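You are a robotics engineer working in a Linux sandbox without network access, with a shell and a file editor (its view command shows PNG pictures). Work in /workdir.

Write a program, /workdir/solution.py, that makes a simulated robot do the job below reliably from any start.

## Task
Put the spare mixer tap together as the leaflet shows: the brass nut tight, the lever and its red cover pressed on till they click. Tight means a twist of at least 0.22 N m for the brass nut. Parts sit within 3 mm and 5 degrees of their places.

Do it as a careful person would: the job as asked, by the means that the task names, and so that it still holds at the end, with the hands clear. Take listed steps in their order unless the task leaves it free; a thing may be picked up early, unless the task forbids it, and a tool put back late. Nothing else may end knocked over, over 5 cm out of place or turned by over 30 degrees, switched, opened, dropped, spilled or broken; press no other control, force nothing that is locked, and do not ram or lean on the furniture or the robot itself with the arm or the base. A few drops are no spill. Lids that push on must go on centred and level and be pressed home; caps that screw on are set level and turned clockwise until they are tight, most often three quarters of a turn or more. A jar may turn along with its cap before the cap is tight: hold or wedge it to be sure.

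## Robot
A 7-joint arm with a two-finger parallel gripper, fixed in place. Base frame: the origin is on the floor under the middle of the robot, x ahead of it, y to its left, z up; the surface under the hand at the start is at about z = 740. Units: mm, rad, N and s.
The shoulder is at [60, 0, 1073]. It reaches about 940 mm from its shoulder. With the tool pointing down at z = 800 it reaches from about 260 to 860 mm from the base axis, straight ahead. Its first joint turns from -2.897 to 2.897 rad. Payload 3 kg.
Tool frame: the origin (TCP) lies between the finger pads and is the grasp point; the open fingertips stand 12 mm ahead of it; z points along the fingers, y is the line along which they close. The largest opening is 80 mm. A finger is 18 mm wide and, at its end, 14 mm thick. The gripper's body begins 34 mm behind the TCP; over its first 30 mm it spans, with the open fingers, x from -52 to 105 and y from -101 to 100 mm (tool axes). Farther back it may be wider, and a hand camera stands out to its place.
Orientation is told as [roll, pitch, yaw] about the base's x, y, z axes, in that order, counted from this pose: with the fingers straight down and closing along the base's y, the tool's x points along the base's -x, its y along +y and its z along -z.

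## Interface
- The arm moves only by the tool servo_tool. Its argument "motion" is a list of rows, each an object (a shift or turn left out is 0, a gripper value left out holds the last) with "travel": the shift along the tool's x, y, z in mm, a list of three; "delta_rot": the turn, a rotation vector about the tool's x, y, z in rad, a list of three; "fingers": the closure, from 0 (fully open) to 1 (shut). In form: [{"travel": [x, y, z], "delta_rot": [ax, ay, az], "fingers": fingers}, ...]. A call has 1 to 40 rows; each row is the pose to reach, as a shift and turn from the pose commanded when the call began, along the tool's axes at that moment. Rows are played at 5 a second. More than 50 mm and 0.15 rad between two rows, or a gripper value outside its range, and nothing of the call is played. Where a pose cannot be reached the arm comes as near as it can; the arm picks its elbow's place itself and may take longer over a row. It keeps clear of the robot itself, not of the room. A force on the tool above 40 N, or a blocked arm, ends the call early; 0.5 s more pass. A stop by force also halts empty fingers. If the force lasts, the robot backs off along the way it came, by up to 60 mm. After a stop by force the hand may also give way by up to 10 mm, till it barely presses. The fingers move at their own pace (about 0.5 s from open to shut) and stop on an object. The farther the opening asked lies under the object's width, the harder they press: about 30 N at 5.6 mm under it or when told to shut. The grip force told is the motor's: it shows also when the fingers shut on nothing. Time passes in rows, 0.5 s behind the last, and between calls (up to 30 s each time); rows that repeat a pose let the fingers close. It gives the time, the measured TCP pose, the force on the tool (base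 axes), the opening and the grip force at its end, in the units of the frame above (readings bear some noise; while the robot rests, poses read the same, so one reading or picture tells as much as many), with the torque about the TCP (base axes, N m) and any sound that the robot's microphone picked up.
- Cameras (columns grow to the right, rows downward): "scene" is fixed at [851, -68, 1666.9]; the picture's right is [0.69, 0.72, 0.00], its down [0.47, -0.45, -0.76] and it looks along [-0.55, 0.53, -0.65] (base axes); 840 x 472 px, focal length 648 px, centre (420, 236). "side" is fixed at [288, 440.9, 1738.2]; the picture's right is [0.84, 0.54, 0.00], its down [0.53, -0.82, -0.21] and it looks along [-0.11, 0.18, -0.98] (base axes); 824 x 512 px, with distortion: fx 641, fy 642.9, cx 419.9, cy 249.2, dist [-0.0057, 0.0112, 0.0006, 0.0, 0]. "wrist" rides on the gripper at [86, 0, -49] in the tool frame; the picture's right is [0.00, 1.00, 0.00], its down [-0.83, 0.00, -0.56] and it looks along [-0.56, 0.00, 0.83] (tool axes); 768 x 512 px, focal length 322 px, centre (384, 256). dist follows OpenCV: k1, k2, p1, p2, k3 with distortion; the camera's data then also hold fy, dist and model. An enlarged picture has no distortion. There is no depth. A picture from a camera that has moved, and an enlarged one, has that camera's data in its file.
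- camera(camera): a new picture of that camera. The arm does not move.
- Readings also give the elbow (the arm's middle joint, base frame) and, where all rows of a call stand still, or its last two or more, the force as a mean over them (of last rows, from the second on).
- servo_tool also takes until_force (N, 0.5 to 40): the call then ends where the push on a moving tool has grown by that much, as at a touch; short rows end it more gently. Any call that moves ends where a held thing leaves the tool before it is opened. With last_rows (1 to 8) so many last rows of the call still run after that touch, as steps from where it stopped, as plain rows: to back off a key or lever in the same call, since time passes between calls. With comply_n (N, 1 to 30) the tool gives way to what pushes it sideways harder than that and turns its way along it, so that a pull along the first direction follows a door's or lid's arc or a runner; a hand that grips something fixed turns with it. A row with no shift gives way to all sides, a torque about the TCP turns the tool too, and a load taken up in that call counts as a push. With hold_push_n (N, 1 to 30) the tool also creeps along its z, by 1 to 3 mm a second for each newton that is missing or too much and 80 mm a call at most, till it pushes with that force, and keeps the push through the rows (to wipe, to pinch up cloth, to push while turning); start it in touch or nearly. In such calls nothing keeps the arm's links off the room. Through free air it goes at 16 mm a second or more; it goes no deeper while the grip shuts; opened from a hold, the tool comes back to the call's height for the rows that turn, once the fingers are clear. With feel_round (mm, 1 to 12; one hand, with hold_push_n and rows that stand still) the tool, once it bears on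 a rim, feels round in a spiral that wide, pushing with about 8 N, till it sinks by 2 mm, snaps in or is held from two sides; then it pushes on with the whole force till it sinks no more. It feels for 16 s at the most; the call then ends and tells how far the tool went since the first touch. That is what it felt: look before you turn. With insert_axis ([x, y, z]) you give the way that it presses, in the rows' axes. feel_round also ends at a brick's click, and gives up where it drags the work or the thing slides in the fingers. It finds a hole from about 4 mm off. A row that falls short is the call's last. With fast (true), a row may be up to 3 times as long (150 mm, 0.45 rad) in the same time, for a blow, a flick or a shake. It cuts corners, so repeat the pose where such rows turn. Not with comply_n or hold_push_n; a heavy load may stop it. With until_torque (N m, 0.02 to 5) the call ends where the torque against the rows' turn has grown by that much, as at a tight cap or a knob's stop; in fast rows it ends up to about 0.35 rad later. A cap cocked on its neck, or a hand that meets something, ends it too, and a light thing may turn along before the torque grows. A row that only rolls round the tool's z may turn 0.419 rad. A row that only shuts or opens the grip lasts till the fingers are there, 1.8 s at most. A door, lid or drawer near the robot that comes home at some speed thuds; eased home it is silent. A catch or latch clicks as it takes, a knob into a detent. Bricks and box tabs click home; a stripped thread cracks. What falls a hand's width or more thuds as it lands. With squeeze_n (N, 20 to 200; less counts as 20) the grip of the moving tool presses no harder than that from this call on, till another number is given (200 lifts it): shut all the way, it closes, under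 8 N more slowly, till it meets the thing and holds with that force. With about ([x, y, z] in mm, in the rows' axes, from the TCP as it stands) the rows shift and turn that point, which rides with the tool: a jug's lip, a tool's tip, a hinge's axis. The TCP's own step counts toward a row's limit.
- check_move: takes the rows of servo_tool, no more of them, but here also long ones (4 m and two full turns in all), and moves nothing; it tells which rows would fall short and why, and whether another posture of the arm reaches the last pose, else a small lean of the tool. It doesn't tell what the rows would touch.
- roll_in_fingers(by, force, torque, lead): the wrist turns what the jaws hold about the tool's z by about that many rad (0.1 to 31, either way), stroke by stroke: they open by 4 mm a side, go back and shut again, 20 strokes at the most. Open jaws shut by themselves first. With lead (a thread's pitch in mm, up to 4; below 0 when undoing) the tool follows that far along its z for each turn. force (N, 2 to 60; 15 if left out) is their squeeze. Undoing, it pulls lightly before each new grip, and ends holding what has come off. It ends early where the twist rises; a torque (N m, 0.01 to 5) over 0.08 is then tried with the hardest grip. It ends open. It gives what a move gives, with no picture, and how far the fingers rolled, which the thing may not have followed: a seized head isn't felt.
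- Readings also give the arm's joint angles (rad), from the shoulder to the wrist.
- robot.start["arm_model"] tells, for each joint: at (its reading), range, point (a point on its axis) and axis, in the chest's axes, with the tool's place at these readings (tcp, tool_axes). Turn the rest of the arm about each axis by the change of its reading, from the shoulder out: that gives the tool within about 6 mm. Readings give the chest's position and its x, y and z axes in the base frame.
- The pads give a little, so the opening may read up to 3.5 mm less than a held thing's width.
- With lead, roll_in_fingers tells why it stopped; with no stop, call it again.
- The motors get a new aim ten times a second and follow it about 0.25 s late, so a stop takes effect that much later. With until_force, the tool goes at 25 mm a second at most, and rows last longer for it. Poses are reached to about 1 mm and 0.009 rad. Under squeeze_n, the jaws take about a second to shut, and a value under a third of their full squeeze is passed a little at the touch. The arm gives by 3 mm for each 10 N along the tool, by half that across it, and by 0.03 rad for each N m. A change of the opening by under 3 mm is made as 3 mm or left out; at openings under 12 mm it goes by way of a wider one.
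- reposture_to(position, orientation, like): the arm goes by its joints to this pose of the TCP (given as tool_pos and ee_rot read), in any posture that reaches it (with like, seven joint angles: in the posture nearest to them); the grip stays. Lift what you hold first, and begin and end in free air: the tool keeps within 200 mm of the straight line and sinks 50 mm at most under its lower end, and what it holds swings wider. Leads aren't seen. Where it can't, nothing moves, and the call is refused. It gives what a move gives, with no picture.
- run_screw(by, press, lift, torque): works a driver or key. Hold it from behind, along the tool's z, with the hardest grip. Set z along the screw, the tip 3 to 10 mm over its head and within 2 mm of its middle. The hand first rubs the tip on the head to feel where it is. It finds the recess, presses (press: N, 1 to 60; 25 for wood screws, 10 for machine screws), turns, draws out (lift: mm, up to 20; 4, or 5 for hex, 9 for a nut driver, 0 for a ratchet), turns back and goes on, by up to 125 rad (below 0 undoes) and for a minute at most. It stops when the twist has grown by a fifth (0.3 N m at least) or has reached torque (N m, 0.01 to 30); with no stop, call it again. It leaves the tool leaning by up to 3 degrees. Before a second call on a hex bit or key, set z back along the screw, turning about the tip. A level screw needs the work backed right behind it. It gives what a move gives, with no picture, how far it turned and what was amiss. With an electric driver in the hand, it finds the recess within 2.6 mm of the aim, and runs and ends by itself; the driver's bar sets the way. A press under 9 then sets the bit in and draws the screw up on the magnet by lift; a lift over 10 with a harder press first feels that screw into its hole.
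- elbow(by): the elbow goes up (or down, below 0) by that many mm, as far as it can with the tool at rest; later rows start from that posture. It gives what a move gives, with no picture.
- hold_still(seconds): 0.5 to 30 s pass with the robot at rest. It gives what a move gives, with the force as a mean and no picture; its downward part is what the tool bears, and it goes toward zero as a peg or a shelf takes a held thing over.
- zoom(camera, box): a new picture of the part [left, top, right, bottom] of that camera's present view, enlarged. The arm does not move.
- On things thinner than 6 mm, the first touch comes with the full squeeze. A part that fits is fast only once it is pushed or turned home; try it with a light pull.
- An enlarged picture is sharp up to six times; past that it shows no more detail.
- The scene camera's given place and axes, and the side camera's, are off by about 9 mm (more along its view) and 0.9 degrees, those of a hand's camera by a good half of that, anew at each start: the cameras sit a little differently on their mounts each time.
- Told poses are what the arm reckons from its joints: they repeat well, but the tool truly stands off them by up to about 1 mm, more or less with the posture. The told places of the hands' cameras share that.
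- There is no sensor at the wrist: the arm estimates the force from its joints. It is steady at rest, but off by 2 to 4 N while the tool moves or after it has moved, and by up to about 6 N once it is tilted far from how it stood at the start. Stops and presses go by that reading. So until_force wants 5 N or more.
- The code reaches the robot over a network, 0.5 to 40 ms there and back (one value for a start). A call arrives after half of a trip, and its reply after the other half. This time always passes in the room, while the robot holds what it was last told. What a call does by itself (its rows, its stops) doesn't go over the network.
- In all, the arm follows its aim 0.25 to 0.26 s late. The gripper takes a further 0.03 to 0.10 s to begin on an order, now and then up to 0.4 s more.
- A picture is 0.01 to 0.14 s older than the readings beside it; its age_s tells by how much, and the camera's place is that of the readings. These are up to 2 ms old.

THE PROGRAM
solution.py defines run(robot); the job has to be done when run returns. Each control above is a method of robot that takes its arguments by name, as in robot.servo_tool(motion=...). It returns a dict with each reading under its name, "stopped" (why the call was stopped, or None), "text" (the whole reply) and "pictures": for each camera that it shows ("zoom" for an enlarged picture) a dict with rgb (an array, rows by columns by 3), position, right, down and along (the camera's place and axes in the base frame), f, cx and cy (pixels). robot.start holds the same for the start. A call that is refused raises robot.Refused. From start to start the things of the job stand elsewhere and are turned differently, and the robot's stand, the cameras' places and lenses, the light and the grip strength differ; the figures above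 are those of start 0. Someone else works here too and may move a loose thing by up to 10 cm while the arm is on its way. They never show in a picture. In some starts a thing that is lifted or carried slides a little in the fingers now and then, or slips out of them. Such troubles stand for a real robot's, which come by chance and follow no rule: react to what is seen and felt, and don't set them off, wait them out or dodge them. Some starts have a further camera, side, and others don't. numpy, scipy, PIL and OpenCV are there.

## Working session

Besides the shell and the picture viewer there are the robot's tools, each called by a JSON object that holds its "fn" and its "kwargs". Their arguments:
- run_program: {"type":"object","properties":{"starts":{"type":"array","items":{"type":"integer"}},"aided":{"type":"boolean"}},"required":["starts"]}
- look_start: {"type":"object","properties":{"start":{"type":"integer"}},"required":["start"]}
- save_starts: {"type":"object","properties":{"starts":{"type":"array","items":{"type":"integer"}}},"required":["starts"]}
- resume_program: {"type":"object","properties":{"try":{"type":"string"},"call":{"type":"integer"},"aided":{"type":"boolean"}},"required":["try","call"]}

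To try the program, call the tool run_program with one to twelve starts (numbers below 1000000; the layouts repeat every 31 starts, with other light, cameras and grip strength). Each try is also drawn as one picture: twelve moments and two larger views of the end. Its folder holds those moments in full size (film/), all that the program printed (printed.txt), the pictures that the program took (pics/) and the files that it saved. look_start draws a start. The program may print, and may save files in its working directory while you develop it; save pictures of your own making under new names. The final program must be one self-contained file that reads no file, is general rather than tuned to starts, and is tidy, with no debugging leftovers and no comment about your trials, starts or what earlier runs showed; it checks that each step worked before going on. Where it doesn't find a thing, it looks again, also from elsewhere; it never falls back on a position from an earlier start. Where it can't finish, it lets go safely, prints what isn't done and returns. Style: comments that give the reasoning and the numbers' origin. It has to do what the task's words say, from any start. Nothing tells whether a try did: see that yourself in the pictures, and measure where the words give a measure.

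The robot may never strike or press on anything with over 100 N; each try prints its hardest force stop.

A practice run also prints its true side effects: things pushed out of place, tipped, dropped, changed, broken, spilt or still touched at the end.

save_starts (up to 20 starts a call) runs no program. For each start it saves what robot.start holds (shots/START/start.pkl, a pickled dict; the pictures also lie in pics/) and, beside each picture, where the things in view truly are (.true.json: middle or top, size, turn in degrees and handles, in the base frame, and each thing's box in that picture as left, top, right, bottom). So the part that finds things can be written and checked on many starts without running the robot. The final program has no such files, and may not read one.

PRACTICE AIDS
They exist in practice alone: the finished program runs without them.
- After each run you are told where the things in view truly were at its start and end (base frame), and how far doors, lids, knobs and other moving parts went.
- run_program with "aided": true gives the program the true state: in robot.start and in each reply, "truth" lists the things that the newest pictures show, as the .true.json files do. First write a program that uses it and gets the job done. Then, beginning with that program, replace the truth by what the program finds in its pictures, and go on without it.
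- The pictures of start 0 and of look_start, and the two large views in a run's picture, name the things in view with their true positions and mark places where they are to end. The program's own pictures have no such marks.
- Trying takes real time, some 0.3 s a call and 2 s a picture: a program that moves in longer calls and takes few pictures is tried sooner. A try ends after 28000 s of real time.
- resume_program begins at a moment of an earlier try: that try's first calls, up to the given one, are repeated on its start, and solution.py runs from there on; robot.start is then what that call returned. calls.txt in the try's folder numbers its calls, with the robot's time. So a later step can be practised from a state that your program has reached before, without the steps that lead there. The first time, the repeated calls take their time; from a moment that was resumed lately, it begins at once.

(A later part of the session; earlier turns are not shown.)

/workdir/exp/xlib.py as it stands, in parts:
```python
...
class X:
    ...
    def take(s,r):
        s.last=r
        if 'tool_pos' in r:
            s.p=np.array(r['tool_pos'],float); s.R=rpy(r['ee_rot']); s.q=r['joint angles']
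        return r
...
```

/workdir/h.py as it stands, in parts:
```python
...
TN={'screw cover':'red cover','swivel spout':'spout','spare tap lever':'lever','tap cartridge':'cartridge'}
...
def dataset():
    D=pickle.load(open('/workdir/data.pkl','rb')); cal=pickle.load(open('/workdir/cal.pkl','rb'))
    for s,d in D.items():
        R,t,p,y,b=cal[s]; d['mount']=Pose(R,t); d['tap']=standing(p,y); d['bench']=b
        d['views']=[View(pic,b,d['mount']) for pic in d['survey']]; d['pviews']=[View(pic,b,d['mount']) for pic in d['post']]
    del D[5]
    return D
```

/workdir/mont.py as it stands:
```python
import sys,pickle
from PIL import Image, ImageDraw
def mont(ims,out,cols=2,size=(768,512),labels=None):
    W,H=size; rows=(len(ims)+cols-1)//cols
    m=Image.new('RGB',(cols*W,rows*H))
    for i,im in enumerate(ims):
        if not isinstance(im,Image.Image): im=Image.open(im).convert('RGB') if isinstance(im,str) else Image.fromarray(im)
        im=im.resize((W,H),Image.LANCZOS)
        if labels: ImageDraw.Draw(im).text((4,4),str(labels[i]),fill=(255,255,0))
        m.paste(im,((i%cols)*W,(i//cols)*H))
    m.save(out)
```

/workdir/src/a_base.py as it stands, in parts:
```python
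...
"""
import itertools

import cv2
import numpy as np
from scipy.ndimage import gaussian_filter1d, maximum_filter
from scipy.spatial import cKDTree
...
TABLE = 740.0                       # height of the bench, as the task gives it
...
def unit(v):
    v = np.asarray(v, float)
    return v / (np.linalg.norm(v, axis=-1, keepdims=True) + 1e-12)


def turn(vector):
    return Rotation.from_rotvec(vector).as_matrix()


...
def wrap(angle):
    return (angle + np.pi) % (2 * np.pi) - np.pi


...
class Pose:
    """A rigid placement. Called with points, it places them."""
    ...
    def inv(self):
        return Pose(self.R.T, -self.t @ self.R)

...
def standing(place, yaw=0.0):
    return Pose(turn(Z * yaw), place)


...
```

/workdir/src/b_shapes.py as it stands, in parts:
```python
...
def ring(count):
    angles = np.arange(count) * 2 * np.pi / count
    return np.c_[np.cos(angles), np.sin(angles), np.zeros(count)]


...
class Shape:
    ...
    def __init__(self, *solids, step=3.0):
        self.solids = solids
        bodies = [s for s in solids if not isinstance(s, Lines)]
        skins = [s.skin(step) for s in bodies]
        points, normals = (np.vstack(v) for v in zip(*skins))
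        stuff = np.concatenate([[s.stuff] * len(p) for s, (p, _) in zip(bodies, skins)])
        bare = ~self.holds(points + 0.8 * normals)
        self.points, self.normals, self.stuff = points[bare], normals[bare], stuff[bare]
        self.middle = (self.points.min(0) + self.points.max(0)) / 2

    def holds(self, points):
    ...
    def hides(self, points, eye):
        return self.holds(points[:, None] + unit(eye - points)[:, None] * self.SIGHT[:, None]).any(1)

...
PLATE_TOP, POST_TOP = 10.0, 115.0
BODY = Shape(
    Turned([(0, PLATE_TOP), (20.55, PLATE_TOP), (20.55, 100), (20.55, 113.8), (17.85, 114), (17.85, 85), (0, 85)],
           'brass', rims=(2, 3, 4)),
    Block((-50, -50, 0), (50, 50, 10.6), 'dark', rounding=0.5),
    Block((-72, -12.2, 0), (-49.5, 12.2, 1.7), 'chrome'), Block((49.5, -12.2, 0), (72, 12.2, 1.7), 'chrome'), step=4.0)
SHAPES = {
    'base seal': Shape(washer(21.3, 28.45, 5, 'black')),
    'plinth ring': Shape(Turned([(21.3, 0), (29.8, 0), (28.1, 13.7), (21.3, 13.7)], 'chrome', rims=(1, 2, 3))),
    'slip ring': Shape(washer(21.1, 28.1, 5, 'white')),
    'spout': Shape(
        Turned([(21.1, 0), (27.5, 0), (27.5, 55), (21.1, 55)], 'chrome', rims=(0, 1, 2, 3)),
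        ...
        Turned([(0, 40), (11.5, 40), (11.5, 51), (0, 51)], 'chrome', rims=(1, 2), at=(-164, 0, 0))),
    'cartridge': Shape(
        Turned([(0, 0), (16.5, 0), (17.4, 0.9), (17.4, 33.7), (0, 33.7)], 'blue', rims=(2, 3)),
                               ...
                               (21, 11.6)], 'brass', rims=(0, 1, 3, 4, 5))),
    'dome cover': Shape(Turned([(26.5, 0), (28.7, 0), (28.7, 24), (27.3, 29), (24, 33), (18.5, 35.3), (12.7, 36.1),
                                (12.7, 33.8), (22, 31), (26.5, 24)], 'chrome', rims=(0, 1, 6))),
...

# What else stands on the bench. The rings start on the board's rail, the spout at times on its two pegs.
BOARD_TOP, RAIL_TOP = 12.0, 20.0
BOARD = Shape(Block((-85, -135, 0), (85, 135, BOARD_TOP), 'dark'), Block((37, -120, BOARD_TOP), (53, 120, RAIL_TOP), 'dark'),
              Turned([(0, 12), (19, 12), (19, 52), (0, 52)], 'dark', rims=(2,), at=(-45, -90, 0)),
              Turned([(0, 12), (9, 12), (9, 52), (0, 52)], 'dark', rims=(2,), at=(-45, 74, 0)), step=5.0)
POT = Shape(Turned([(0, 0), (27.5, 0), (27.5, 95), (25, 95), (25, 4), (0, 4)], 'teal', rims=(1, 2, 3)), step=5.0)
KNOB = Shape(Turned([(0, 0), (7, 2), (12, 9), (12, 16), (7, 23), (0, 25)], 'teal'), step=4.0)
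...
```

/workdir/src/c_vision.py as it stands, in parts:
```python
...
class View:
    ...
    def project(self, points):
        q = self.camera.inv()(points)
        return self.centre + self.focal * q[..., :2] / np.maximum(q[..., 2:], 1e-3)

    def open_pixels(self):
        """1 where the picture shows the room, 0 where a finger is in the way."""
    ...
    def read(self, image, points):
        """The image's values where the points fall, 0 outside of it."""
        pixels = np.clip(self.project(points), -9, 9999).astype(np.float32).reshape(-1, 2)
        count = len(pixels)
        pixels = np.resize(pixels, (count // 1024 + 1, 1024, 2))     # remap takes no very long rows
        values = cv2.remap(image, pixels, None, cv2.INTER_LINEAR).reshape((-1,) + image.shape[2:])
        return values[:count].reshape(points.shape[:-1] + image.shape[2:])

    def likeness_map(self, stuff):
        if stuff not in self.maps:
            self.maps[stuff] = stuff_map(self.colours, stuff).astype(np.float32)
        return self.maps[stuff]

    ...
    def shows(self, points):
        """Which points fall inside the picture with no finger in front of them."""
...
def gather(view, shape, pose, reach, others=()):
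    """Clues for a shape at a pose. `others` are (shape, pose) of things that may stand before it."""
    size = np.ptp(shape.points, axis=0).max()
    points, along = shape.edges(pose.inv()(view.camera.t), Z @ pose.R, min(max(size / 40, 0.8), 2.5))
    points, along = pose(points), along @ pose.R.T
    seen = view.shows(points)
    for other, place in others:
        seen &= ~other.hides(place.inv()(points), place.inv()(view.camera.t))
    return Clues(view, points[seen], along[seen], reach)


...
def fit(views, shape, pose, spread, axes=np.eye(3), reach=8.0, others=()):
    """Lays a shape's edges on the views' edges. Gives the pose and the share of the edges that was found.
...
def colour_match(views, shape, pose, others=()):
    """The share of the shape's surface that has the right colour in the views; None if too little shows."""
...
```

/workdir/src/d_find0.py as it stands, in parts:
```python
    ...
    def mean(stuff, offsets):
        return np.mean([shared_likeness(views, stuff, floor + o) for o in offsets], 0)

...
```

```bash
cd /workdir && git init -q 2>/dev/null; cat > src/f_find.py <<'E'


# ----------------------------------------------------------------------------------------- finding things

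def some(items, count):
    return items[np.linspace(0, len(items) - 1, count).astype(int)]


def apart(shape, one, other):
    """How far two poses of a shape lie apart, in mm. A turn about its own axis counts only if it shows."""
    points = np.array([shape.middle, (0, 0, 0)])
    return float(np.linalg.norm(one(points) - other(points), axis=1).max())


def marks(shape, rest, count=48):
    """Points where the shape at rest shows its colour (weight over 0), and points just beside it."""
    points, rise = rest(shape.points), shape.normals @ rest.R[2]
    on_top = (rise > 0.7) & ~shape.hides(shape.points, rest.inv()(Z * 5000))
    own = np.flatnonzero(np.where(shape.stuff == 'chrome', on_top, rise > -0.5))    # chrome sides mirror the bench
    beside = (points[own][:, None] + ring(8) * 11).reshape(-1, 3)
    clear = some(np.flatnonzero(cKDTree(points[:, :2]).query(beside[:, :2])[0] > 6), count)
    stuffs = shape.stuff[np.r_[some(own, count), own[clear // 8]]]
    # In a slanted view a tall thing's sides cover some of the points beside it, so these count for less.
    against = 1.0 if 'chrome' in stuffs else min(1.0, 25 / np.ptp(points[:, 2]))
    return np.vstack([points[some(own, count)], beside[clear]]), stuffs, np.repeat([1, -against], count) / count


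class Chart:
    """The views laid over a grid round the tap, layer by layer. A thing's colour gathers where it truly is."""
    STEP = 3.0
    CORNER, CELLS = np.array([-720.0, -450.0, 0.0]), (480, 290, 42)     # in the tap's axes

    def __init__(self, views, tap):
        self.views, self.frame = views, tap @ Pose(t=self.CORNER)
        self.floor = self.frame(np.moveaxis(np.indices(self.CELLS[:2] + (1,)), 0, -1)[:, :, 0] * self.STEP)
        self.unexplained = [v.open_pixels().copy() for v in views]
        self.stacks = {}

    def laid(self, view, image, layer):
        """An image of the view as it falls on one layer of the grid."""
        grid = view.camera.inv() @ self.frame
        lens = np.array([[view.focal, 0, view.centre[0]], [0, view.focal, view.centre[1]], [0, 0, 1]])
        to_pixel = lens @ np.c_[grid.R[:, 1], grid.R[:, 0], grid.t / self.STEP + grid.R[:, 2] * layer]
        return cv2.warpPerspective(image, to_pixel, self.CELLS[1::-1], flags=cv2.INTER_LINEAR | cv2.WARP_INVERSE_MAP)

    def layers(self, stuff, layers):
        """For each cell, the likeness to a material as a mean over the views that show the cell."""
        images = [np.dstack([v.likeness_map(stuff) * u, u]) for v, u in zip(self.views, self.unexplained)]
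        sums = np.stack([sum(self.laid(v, i, k) for v, i in zip(self.views, images)) for k in layers], 2)
        return sums[..., 0] / np.maximum(sums[..., 1], 1.1)

    def stack(self, stuff):
        if stuff not in self.stacks:
            self.stacks[stuff] = self.layers(stuff, range(self.CELLS[2]))
        return self.stacks[stuff]

    def explain(self, shape, pose):
        """Takes a known thing's pixels out, so that they aren't taken for another thing."""
        stuffs = {'chrome' if s == 'white' else s for s in shape.stuff} - {'dark'}
        for view, unexplained in zip(self.views, self.unexplained):
            outline = np.zeros_like(unexplained)
            radius = int(4 * view.focal / np.linalg.norm(pose.t - view.camera.t)) + 1
            for pixel in np.clip(view.project(pose(shape.points)), -99, 9999).astype(int):
                cv2.circle(outline, pixel.tolist(), radius, 1, -1)
            unexplained[(outline > 0) & (sum(view.likeness_map(s) for s in stuffs) > 0.2)] = 0
        self.stacks = {}

    def candidates(self, shape, rests, yaws, count):
        """The poses at which the shape's colours fit best. `rests` holds (pose at rest, mask of allowed cells)."""
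        strides = np.array([self.CELLS[1] * self.CELLS[2], self.CELLS[2], 1])
        found = []
        for rest, allowed in rests:
            points, stuffs, weights = marks(shape, rest)
            lead = np.argmin(np.linalg.norm(points - np.median(points[weights > 0], 0), axis=1) + 99 * (weights < 0))
            layer = round(points[lead, 2] / self.STEP)
            seeds = np.argwhere((self.stack(stuffs[lead])[:, :, layer] > 0.3) & allowed)
            for yaw in yaws if len(seeds) else []:
                steps = np.rint((points - points[lead]) @ turn(Z * yaw).T / self.STEP).astype(int) @ strides
                cells = (seeds @ strides[:2] + layer)[:, None] + steps
                score = sum(self.stack(s).take(cells[:, stuffs == s], mode='clip') @ weights[stuffs == s]
                            for s in set(stuffs))
                for _ in range(count):
                    best = np.argmax(score)
                    spot = standing(np.r_[seeds[best] * self.STEP, 0], yaw) @ Pose(t=-points[lead] * [1, 1, 0])
                    found.append((score[best], self.frame @ spot @ rest))
                    score[np.linalg.norm(seeds - seeds[best], axis=1) * self.STEP < 15] = -1
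        kept = []
        for score, pose in sorted(found, key=lambda f: -f[0]):
            if len(kept) < count and score > 0.2 and all(apart(shape, pose, k) > 14 for _, k in kept):
                kept.append((score, pose))
        return kept

    def best(self, shape, rests, yaws, spread, others=(), count=5):
        """The candidate whose edges and colours both fit best, as (quality, pose); None if none fits."""
        found = []
        for score, pose in self.candidates(shape, rests, yaws, count):
            views = [v for v in self.views if v.shows(pose(some(shape.points, 60))).mean() > 0.5]
            views = sorted(views, key=lambda v: np.linalg.norm(v.camera.t - pose.t))[:4]
            if views:
                pose, edges = fit(views, shape, pose, spread, turn(Z * pose.yaw), 3 + 1.2 * spread[0], others)
                # Things that are there match 0.53 to 0.9 of their edges, chance matches up to 0.43.
                if edges > 0.45 and (colour_match(views, shape, pose, others) or 0) > 0.5:
                    found.append((edges + score / 2, pose))
        return max(found, key=lambda f: f[0], default=None)


class Part:
    """One part of the kit. `pose` is None while its place isn't known."""

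    def __init__(self, name):
        self.name, self.shape, self.recipe = name, SHAPES[name], RECIPES[name]
        self.pose, self.fitted = None, False
        self.round = name not in ('spout', 'lever')

    def rests(self, upset):
        """The ways it may rest, as (axes, height of what it rests on): as set out or, if `upset`, after a fall."""
        if self.name == 'spout' and not upset:
            # It can't stand on its hub alone: it tips 0.26 rad on to its nozzle, more or less so where one end
            # is on the board. On its side, the nozzle lies 0.1 rad lower than the hub.
            ways = [(turn(Y * -pitch), 0) for pitch in (0.19, 0.26)]
            ways += [(turn(Y * -pitch), BOARD_TOP) for pitch in (0, 0.26, 0.35)]
            return ways + [(turn(Y * -0.1) @ turn(X * roll), 0) for roll in (np.pi / 2, -np.pi / 2)]
        if self.name == 'spout':
            return [(turn(Y * -pitch) @ turn(X * roll), height) for roll in (1.57, -1.57, 0.5, -0.5, 3.14)
                    for pitch, height in ((-0.1, 0), (0.15, BOARD_TOP), (0.3, RAIL_TOP))]
        if self.shape.size[2] < 6:
            tilts = [turn(0.3 * way) for way in ring(8)] if upset else [np.eye(3)]
            return [(R, height) for R in tilts for height in ((0,) if upset else (0, BOARD_TOP, RAIL_TOP))]
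        rolls = (np.pi, np.pi / 2, -np.pi / 2)[:2 if self.round else 3] if upset else (0,)
        return [(turn(X * roll), height) for roll in rolls for height in (0, BOARD_TOP)]


class Bench:
    """What stands where."""
    # Things that are hard to mistake come first; each one found is no longer mistaken for a later one.
    SEARCH_ORDER = ('slip ring', 'base seal', 'dome cover', 'cartridge', 'spout', 'lever', 'plinth ring')

    def __init__(self, tap):
        self.tap = tap
        self.parts = [Part(name) for name in LEAFLET]
        self.fixed, self.leaflets, self.clutter = [(BODY, tap)], np.zeros((0, 3)), np.zeros((0, 3))

    def things(self, without=()):
        return self.fixed + [(p.shape, p.pose) for p in self.parts if p.pose is not None and p not in without]

    def survey(self, views):
        """Finds all that isn't on the tap yet, afresh."""
        chart = Chart(views, self.tap)
        loose = [p for p in self.parts if not p.fitted]
        for part in loose:
            part.pose = None
        self.fixed = [(BODY, self.tap)]
        free = ~self.find_leaflets(chart)
        for shape, pose in self.things():
            chart.explain(shape, pose)
        for shape, yaws, spread in ((BOARD, np.arange(-0.8, 0.8, 0.05), [5, 5, 0, 0, 0, 0.05]),
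                                    (POT, [0], [8, 8, 0, 0, 0, 0])):
            found = chart.best(shape, [(Pose(), free)], yaws, spread, count=2 if shape is BOARD else 8)
            if found:
                self.fixed.append((shape, found[1]))
        self.fixed += [(KNOB, pose) for score, pose in chart.candidates(KNOB, [(Pose(), free)], [0], 3) if score > 0.62]
        support = Relief(np.vstack([pose(shape.points) for shape, pose in self.fixed])).under(chart.floor, 16) - TABLE
        order = sorted(loose, key=lambda p: (self.SEARCH_ORDER + (p.name,)).index(p.name))
        for upset, part in itertools.product((False, True), order):
            if part.pose is None:
                self.find_part(chart, part, upset, free, support)
        # Whatever else isn't bare bench, or wasn't seen, counts as 30 high: the tallest of the other kit's flat parts.
        strange = cv2.morphologyEx((chart.layers('bench', [0]) < 0.25).astype(np.uint8), cv2.MORPH_OPEN, np.ones((4, 4)))
        cells = chart.floor[strange > 0]
        known = cKDTree(np.vstack([pose(shape.points)[:, :2] for shape, pose in self.things()]))
        self.clutter = cells[np.isinf(known.query(cells[:, :2], distance_upper_bound=35)[0])] + Z * 30

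    def find_leaflets(self, chart):
        """Notes the leaflets as obstacles; gives the cells that they cover. They are 265 high and lean 0.44 rad."""
        grey = binary_fill_holes(chart.layers('chrome', [0])[..., 0] > 0.4).astype(np.uint8)
        paper = cv2.morphologyEx(grey, cv2.MORPH_OPEN, np.ones((31, 9))) > 0     # wider than any part
        paper = np.maximum.accumulate(paper & (self.tap.inv()(chart.floor)[..., 1] > 0), 1)
        columns = np.flatnonzero(paper.any(1))
        feet = chart.floor[columns, paper.argmax(1)[columns]]
        upward = Z + np.tan(0.44) * self.tap.R[:, 1]
        self.leaflets = (feet[:, None] + np.outer(np.arange(0, 270, 5.0), upward)).reshape(-1, 3)
        return paper

    def find_part(self, chart, part, upset, free, support):
        rests = []
        for R, height in part.rests(upset):
            hub = part.shape.points[part.shape.points[:, 0] > -30]
            rest = Pose(R, Z * (height - (hub @ R[2]).min()))
            rests.append((rest, free & (support > height - 3) if part.name != 'spout' else free))
        turnable = not part.round or (upset and part.shape.size[2] > 6)
        yaws = np.arange(72) * np.pi / 36 if turnable else [0]
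        if part.name == 'spout' or upset:
            spread = [5, 5, 4, 0.15, 0.12, 0.08]
        else:
            spread = [3, 3, 1.5, 0.01, 0.01, 0.06 * turnable]
        found = chart.best(part.shape, rests, yaws, spread, self.things()[:1])
        print('FOUND', part.name, upset, found and (round(found[0], 2), found[1].t, round(found[1].tilt, 2)))  #DBG
        if found:
            part.pose = found[1]
            chart.explain(part.shape, part.pose)

    def relief(self, without=(), more=(), spare_post=False):
        """The obstacles, without some parts and with some more (shape, pose)."""
        clutter = self.clutter
        for part in without:
            if part.pose is not None:
                clutter = clutter[cKDTree(part.pose(part.shape.points)).query(clutter, distance_upper_bound=45)[0] > 45]
        points = np.vstack([pose(shape.points) for shape, pose in self.things(without) + list(more)])
        if spare_post:
            points = points[np.linalg.norm((points - self.tap.t)[:, :2], axis=1) > 33]
        return Relief(np.vstack([points, self.leaflets, clutter]))


class Relief:
    """The height of all that stands on the bench. What clears it can also be lifted straight up."""
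    CELL, HALF = 2.0, 620

    def __init__(self, points):
        self.maps = {0: np.full((2 * self.HALF, 2 * self.HALF), TABLE, np.float32)}
        np.maximum.at(self.maps[0], self.cells(points), points[:, 2])

    def cells(self, points):
        cells = np.clip(np.rint(points[..., :2] / self.CELL).astype(int) + self.HALF, 0, 2 * self.HALF - 1)
        return cells[..., 0], cells[..., 1]

    def under(self, points, margin):
        """The greatest height within a margin round each point."""
        if margin not in self.maps:
            size = int(2 * margin / self.CELL) | 1
            self.maps[margin] = cv2.dilate(self.maps[0], cv2.getStructuringElement(cv2.MORPH_ELLIPSE, (size, size)))
        return self.maps[margin][self.cells(points)]

    def gap(self, points, margin):
        return (points[..., 2] - self.under(points, margin)).min(-1)

    def room(self, points):
        """How far each point lies from the nearest thing, seen from above."""
        if 'room' not in self.maps:
            bare = (self.maps[0] < TABLE + 3).astype(np.uint8)
            self.maps['room'] = cv2.distanceTransform(bare, cv2.DIST_L2, 5) * self.CELL
        return self.maps['room'][self.cells(points)]
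E
python - <<'E'
s=open('/workdir/src/a_base.py').read()
s=s.replace("import gaussian_filter1d,","import binary_fill_holes, gaussian_filter1d,").replace("import itertools\n","import itertools\nfrom collections import namedtuple\n")
open('/workdir/src/a_base.py','w').write(s)
s=open('/workdir/src/b_shapes.py').read()
s=s.replace("""        self.middle = (self.points.min(0) + self.points.max(0)) / 2
""","""        self.middle, self.size = (self.points.min(0) + self.points.max(0)) / 2, np.ptp(self.points, axis=0)
""")
s=s.replace('''
# What else stands on the bench.''','''
LEAFLET = ('base seal', 'plinth ring', 'slip ring', 'spout', 'slip ring', 'cartridge', 'brass nut', 'dome cover',
           'lever', 'red cover')

# A place to grip: a cylinder by its middle, axis, half length and width. `offset` shifts it along the fingers'
# line: the rubber seal goes oval in a grip across it, so it is taken by its wall.
Hold = namedtuple('Hold', 'middle axis half width offset', defaults=(0.0,))

# How a part goes on: it is taken by its first hold with the TCP at one of `heights` over its bottom. Its bottom
# is then `over` the bench when it clears the tap, meets what guides it at `entry`, and is let go at `release`.
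Recipe = namedtuple('Recipe', 'holds heights over entry release')
RECIPES = {
    'base seal': Recipe([Hold(Z * 2.5, Z, 2.5, 7.2, 24.9)], (13.5,), POST_TOP, POST_TOP, 110),
    # The hand's face lies 34 behind the TCP, so a ring can be carried only some 40 down the post.
    'plinth ring': Recipe([Hold(Z * 7, Z, 7, 58.5)], (14.5,), POST_TOP, POST_TOP, 72),
    'slip ring': Recipe([Hold(Z * 2.5, Z, 2.5, 56.2)], (9.5, 12.8), POST_TOP, POST_TOP, 77),
    'spout': Recipe([Hold(Z * 27.5, Z, 27.5, 55), Hold(np.array([-62, 0, 41.5]), unit([-117, 0, 50.5]), 24, 19.6)],
                    (48,), POST_TOP, POST_TOP, 36),
    'cartridge': Recipe([Hold(Z * 42, Z, 8, 23.1), Hold(Z * 17, Z, 16, 34.8)], (48,), POST_TOP, POST_TOP, 83),
    'brass nut': Recipe([Hold(Z * 8, Z, 8, 49.7)], (16,), 153, 124, 107),
    'dome cover': Recipe([Hold(Z * 12, Z, 12, 57.4)], (26,), 153, 124, 94),
    'lever': Recipe([Hold(Z * 11, Z, 11, 43)], (18,), 153, 153, 130),
    'red cover': Recipe([Hold(Z * 5, Z, 5, 17.8)], (14,), 167, 167, 157),
}
# Where each part's bottom ends up over the bench, in the leaflet's order: the sum of the heights below it.
SEATS = (12, 17, 31, 36, 91, 85, 107, 96, 136, 161.3)

# What else stands on the bench.''')
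open('/workdir/src/b_shapes.py','w').write(s)
s=open('/workdir/src/c_vision.py').read()
s=s.replace("    size = np.ptp(shape.points, axis=0).max()\n","").replace("min(max(size / 40, 0.8), 2.5)","np.clip(shape.size.max() / 40, 0.8, 2.5)")
open('/workdir/src/c_vision.py','w').write(s)
E
cat > t28.py <<'E'
exec(open('h.py').read())
import io,contextlib
D=dataset(); out={}
for s,d in D.items():
    if len(sys.argv)>1 and str(s) not in sys.argv[1:]: continue
    t0=time.time(); B=Bench(d['tap']); f=io.StringIO()
    with contextlib.redirect_stdout(f): B.survey(d['views'])
    Q=[l.split('(')[1].split(',')[0] if '(' in l else 'NONE' for l in f.getvalue().replace('np.float64(','').replace('),',',').strip().split('\n')]
    o=[]
    for p in B.parts:
        T=[t for t in d['truth'] if TN.get(t['name'],t['name'])==p.name]
        if p.pose is None: o.append(p.name[:4]+' MISSING'); continue
        e=min(np.linalg.norm(p.pose(p.shape.middle)-t['centre']) for t in T)
        o.append('%s %.1f'%(p.name[:4],e)+(' tilt%.0f/%d'%(np.degrees(p.pose.tilt),T[0]['tilt']) if abs(np.degrees(p.pose.tilt)-T[0]['tilt'])>1.5 else '')+(' dy%.0f'%np.degrees(wrap(p.pose.yaw-np.radians(T[0]['yaw']))) if not p.round else ''))
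    for sh,p in B.fixed[1:]:
        nm={id(BOARD):'board',id(POT):'pot',id(KNOB):'knob'}[id(sh)]; T=[t for t in d['truth'] if nm in t['name']]
        o.append('%s %.0f'%(nm,min([np.linalg.norm(p.t[:2]-t['centre'][:2]) for t in T]+[999])))
    print(s,'; '.join(o),'| minQ',min(Q),'%.0fs'%(time.time()-t0),flush=True)
    out[s]=dict(fixed=[({id(BODY):'BODY',id(BOARD):'BOARD',id(POT):'POT',id(KNOB):'KNOB'}[id(sh)],p.R,p.t) for sh,p in B.fixed],parts=[p.pose and (p.pose.R,p.pose.t) for p in B.parts],leaflets=B.leaflets,clutter=B.clutter)
    pickle.dump(out[s],open(f'/tmp/bench{s}.pkl','wb'))
E
export OMP_NUM_THREADS=1; (python t28.py 0 1 2 3 4 6 7 8 > /tmp/a.txt 2>&1 &  python t28.py 9 10 11 12 13 14 15 > /tmp/b.txt 2>&1; wait); cat /tmp/a.txt /tmp/b.txt
```

```text
0 base 0.9; plin 1.3; slip 1.0; spou MISSING; slip 0.8; cart 1.2; bras 1.8; dome 1.3; leve MISSING; red  0.9; board 4; pot 2; knob 3; knob 3 | minQ 1.05 36s
1 base 1.0; plin 1.6; slip 1.3; spou 2.3 dy-0; slip 1.1; cart 0.6; bras 1.9; dome 1.1; leve 1.1 dy-0; red  0.5; board 1; pot 3; knob 3; knob 2 | minQ 0.95 31s
2 base 0.5; plin 0.7; slip 0.6; spou 2.1 dy0; slip 0.7; cart 0.7; bras 0.2; dome 1.3; leve 1.1 dy-0; red  0.4; board 1; pot 2; knob 2; knob 1 | minQ 1.14 30s
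3 base 5.4; plin 0.7; slip 1.1; spou 5.5 dy0; slip 0.9; cart 0.4; bras 0.9; dome 1.2; leve 1.2 dy-1; red  0.8; board 0; pot 2; knob 3; knob 2 | minQ 1.04 29s
4 base 2.0; plin 2.8; slip 2.5; spou 3.1 dy-0; slip 2.7; cart 2.5; bras 2.5; dome 1.9; leve 2.2 dy0; red  1.4; board 4; pot 2; knob 5; knob 5 | minQ 0.99 30s
6 base 1.1; plin 2.1; slip 2.1; spou 3.3 dy0; slip 1.8; cart 2.6; bras 2.7; dome 1.3; leve 1.1 dy-0; red  2.3; board 1; pot 3; knob 3; knob 3; knob 312 | minQ 0.84 29s
7 base 2.2; plin 2.3; slip 2.2; spou 2.4 dy0; slip 2.3; cart 2.0; bras 1.7; dome 2.7; leve 2.4 dy0; red  2.6; board 5; pot 1; knob 1; knob 1 | minQ 1.11 30s
8 base 1.9; plin 1.6; slip 1.5; spou 1.5 dy1; slip 1.7; cart 1.8; bras 2.9; dome 1.8; leve 1.3 dy0; red  1.7; board 1; pot 3; knob 1; knob 1 | minQ 0.98 25s
9 base 21.4; plin 2.6; slip 3.3 tilt4/0; spou 4.0 dy1; slip 3.5 tilt3/0; cart 2.8; bras 3.1; dome 2.6; leve 2.6 dy1; red  4.1; pot 2; knob 4; knob 1; knob 310 | minQ 0.68 34s
10 base 1.7; plin 2.2; slip 2.2; spou 2.8 dy0; slip 1.9; cart 1.5; bras 2.4; dome 3.2; leve 1.6 dy-0; red  2.0; board 3; knob 5; knob 5; knob 308 | minQ 1.0 31s
11 base 2.1; plin 1.8; slip 2.7; spou 2.8 dy0; slip 2.8; cart 1.7; bras 1.4; dome 2.2; leve 2.1 dy0; red  2.2; board 5; pot 2; knob 2; knob 3 | minQ 1.05 28s
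12 base 1.6; plin 1.2; slip 2.0; spou 1.7 dy0; slip 1.8; cart 1.8; bras 1.1; dome 1.6; leve 1.9 dy-0; red  1.6; board 1; pot 2; knob 1; knob 2 | minQ 1.08 32s
13 base 0.6; plin 1.5; slip 1.5; spou 1.9 tilt88/90 dy-0; slip 1.0; cart 1.0; bras 0.5; dome 1.2; leve 1.4 dy-0; red  1.1; board 2; pot 2; knob 3; knob 2 | minQ 1.01 30s
14 base 1.5; plin 1.1; slip 1.1; spou 3.3 dy-0; slip 1.0; cart 1.4; bras 1.3; dome 1.8; leve 2.0 dy0; red  0.7; board 1; pot 4; knob 1; knob 1 | minQ 1.07 29s
15 base 1.3; plin 0.9; slip 2.4; spou 1.9 dy0; slip 1.7; cart 0.5; bras 1.0; dome 1.3; leve 2.3 dy0; red  1.1; board 2; pot 0; knob 3; knob 4 | minQ 1.07 31s
```

```bash
cd /workdir && python - <<'E'
s=open('/workdir/src/f_find.py').read()
s=s.replace("""                # Things that are there match""","""                if VERBOSE: print('   cand', round(score, 2), pose.t, round(pose.tilt, 2), round(edges, 2), colour_match(views, shape, pose, others), len(views))  #DBG
                # Things that are there match""")
s=s.replace("def some(items","VERBOSE = False  #DBG\ndef some(items")
open('/workdir/src/f_find.py','w').write(s)
E
cat > t29.py <<'E'
exec(open('h.py').read())
D=dataset(); VERBOSE=True
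import cProfile,pstats
for s in sys.argv[1:]:
    d=D[int(s)]; B=Bench(d['tap']); pr=cProfile.Profile(); pr.enable(); B.survey(d['views']); pr.disable()
if len(sys.argv)==2: pstats.Stats(pr).sort_stats('cumtime').print_stats(14)
E
python t29.py 0 | cut -c1-150 | grep -B6 -E "FOUND (spout|lever)|cumul|f_find|c_vis|warp" | head -70; python t29.py 9 | head -4;  python t29.py 10 | head -10; python t29.py 3 | grep -B4 "FOUND base"
```

```text
FOUND cartridge False (np.float64(1.05), array([467.63, 688.48, 738.99]), 0.0)
   cand 0.62 [-220.73  814.35  741.86] 0.27 0.27 0.20219215750694275 1
   cand 0.62 [-202.26  813.34  757.87] 0.65 0.35 0.7477500438690186 1
   cand 0.61 [655.89 237.95 750.99] 0.3 0.4 0.8173235058784485 1
   cand 0.6 [-232.66  809.    759.85] 0.33 0.25 0.7512881755828857 1
   cand 0.58 [-373.19  805.99  770.1 ] 1.8 0.28 0.649425745010376 1
FOUND spout False None
   cand 0.63 [609.36 230.11 739.26] 0.0 0.1 0.8993395566940308 1
   cand 0.59 [594.67 227.24 739.82] 0.0 0.16 0.9051815867424011 2
   cand 0.57 [623.7  233.73 739.04] 0.0 0.12 0.6990827322006226 1
   cand 0.57 [-393.41  835.44  739.83] 0.0 0.4 0.872364342212677 1
   cand 0.57 [-216.22  836.02  739.38] 0.0 0.38 0.8520306348800659 1
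FOUND lever False None
--
FOUND red cover False (np.float64(1.05), array([343.58, 594.62, 738.96]), 0.0)
   cand 0.73 [533.75 269.44 787.29] 1.42 0.22 0.5795181393623352 2
   cand 0.7 [510.75 259.6  786.13] 1.64 0.23 0.6998962759971619 2
   cand 0.68 [498.54 257.31 788.86] 1.64 0.28 0.7343249917030334 1
   cand 0.66 [-370.98  815.31  763.19] 0.28 0.3 0.8659470677375793 1
   cand 0.64 [549.03 268.96 786.44] 1.46 0.22 0.5685756206512451 2
FOUND spout True None
   cand 0.67 [610.28 245.97 762.71] 1.63 0.12 1.0 1
   cand 0.67 [615.7  237.7  768.97] 3.06 0.35 0.9672679901123047 1
   cand 0.67 [-382.35  811.84  763.71] 1.46 0.3 0.9642761945724487 1
   cand 0.66 [599.53 234.26 756.92] 1.63 0.41 0.8627950549125671 1
   cand 0.66 [-396.05  803.36  758.66] 1.69 0.28 0.5246351957321167 1
FOUND lever True None
         3440410 function calls (3437678 primitive calls) in 33.845 seconds

   Ordered by: cumulative time
   List reduced from 371 to 14 due to restriction <14>

   ncalls  tottime  percall  cumtime  percall filename:lineno(function)
        1    0.012    0.012   33.845   33.845 /workdir/src/f_find.py:148(survey)
       14    0.006    0.000   33.651    2.404 /workdir/src/f_find.py:94(best)
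       12    0.002    0.000   29.447    2.454 /workdir/src/f_find.py:186(find_part)
       60    0.022    0.000   16.684    0.278 /workdir/src/c_vision.py:211(fit)
       15    1.593    0.106   16.214    1.081 /workdir/src/f_find.py:69(candidates)
7055/6929    0.336    0.000   12.354    0.002 {built-in method builtins.sum}
      840    0.029    0.000    9.103    0.011 /workdir/src/c_vision.py:168(gather)
     5000    1.854    0.000    8.487    0.002 /workdir/src/f_find.py:81(<genexpr>)
      300    2.034    0.007    7.334    0.024 /workdir/src/c_vision.py:178(best_twist)
       16    0.296    0.019    5.891    0.368 /workdir/src/f_find.py:47(layers)
     2841    0.005    0.000    5.848    0.002 /workdir/src/f_find.py:53(stack)
     2841    5.312    0.002    5.312    0.002 {method 'take' of 'numpy.ndarray' objects}
      840    0.760    0.001    4.571    0.005 /workdir/src/c_vision.py:123(__init__)
     4130    0.005    0.000    4.562    0.001 /workdir/src/f_find.py:50(<genexpr>)
   cand 0.63 [-10.21 610.37 739.38] 0.0 0.37 0.649945080280304 3
   cand 0.62 [-362.79  685.92  739.38] 0.0 0.13 0.6327939629554749 2
   cand 0.58 [-198.59  705.02  739.38] 0.0 0.26 0.600853681564331 2
   cand 0.56 [-184.88  686.91  739.38] 0.0 0.3 0.6187789440155029 2
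   cand 0.72 [ 65.76 676.1  740.12] 0.0 0.58 0.7662646770477295 4
   cand 0.67 [ 62.56 657.1  740.12] 0.0 0.4 0.7502238154411316 4
   cand 0.61 [-144.91  760.56  740.12] 0.0 0.34 0.7095930576324463 2
   cand 0.59 [-143.16  756.87  740.12] 0.0 0.3 0.7039967775344849 2
   cand 0.55 [-126.75  721.83  740.12] 0.0 0.4 0.6529455184936523 2
   cand 0.52 [-126.59  721.39  740.12] 0.0 0.42 0.6529510617256165 2
   cand 0.48 [-145.75  762.61  740.12] 0.0 0.34 0.6899021863937378 2
   cand 0.47 [-135.91  740.17  740.12] 0.0 0.29 0.7029252052307129 2
   cand 0.45 [-145.26  760.82  740.12] 0.0 0.35 0.7074978351593018 2
   cand 0.44 [-145.83  762.15  740.12] 0.0 0.35 0.6953175067901611 2
   cand 0.24 [471.   123.45 760.26] 0.0 0.2 0.28038352727890015 2
   cand 0.24 [ 222.28 -364.15  740.92] 0.0 0.35 0.2944989502429962 1
   cand 0.22 [674.95 276.9  740.19] 0.0 0.27 0.2546120285987854 2
   cand 0.21 [668.2  270.59 760.16] 0.0 0.22 0.2050657868385315 2
FOUND base seal False (np.float64(1.21), array([479.63,  80.37, 754.53]), 0.0)
```

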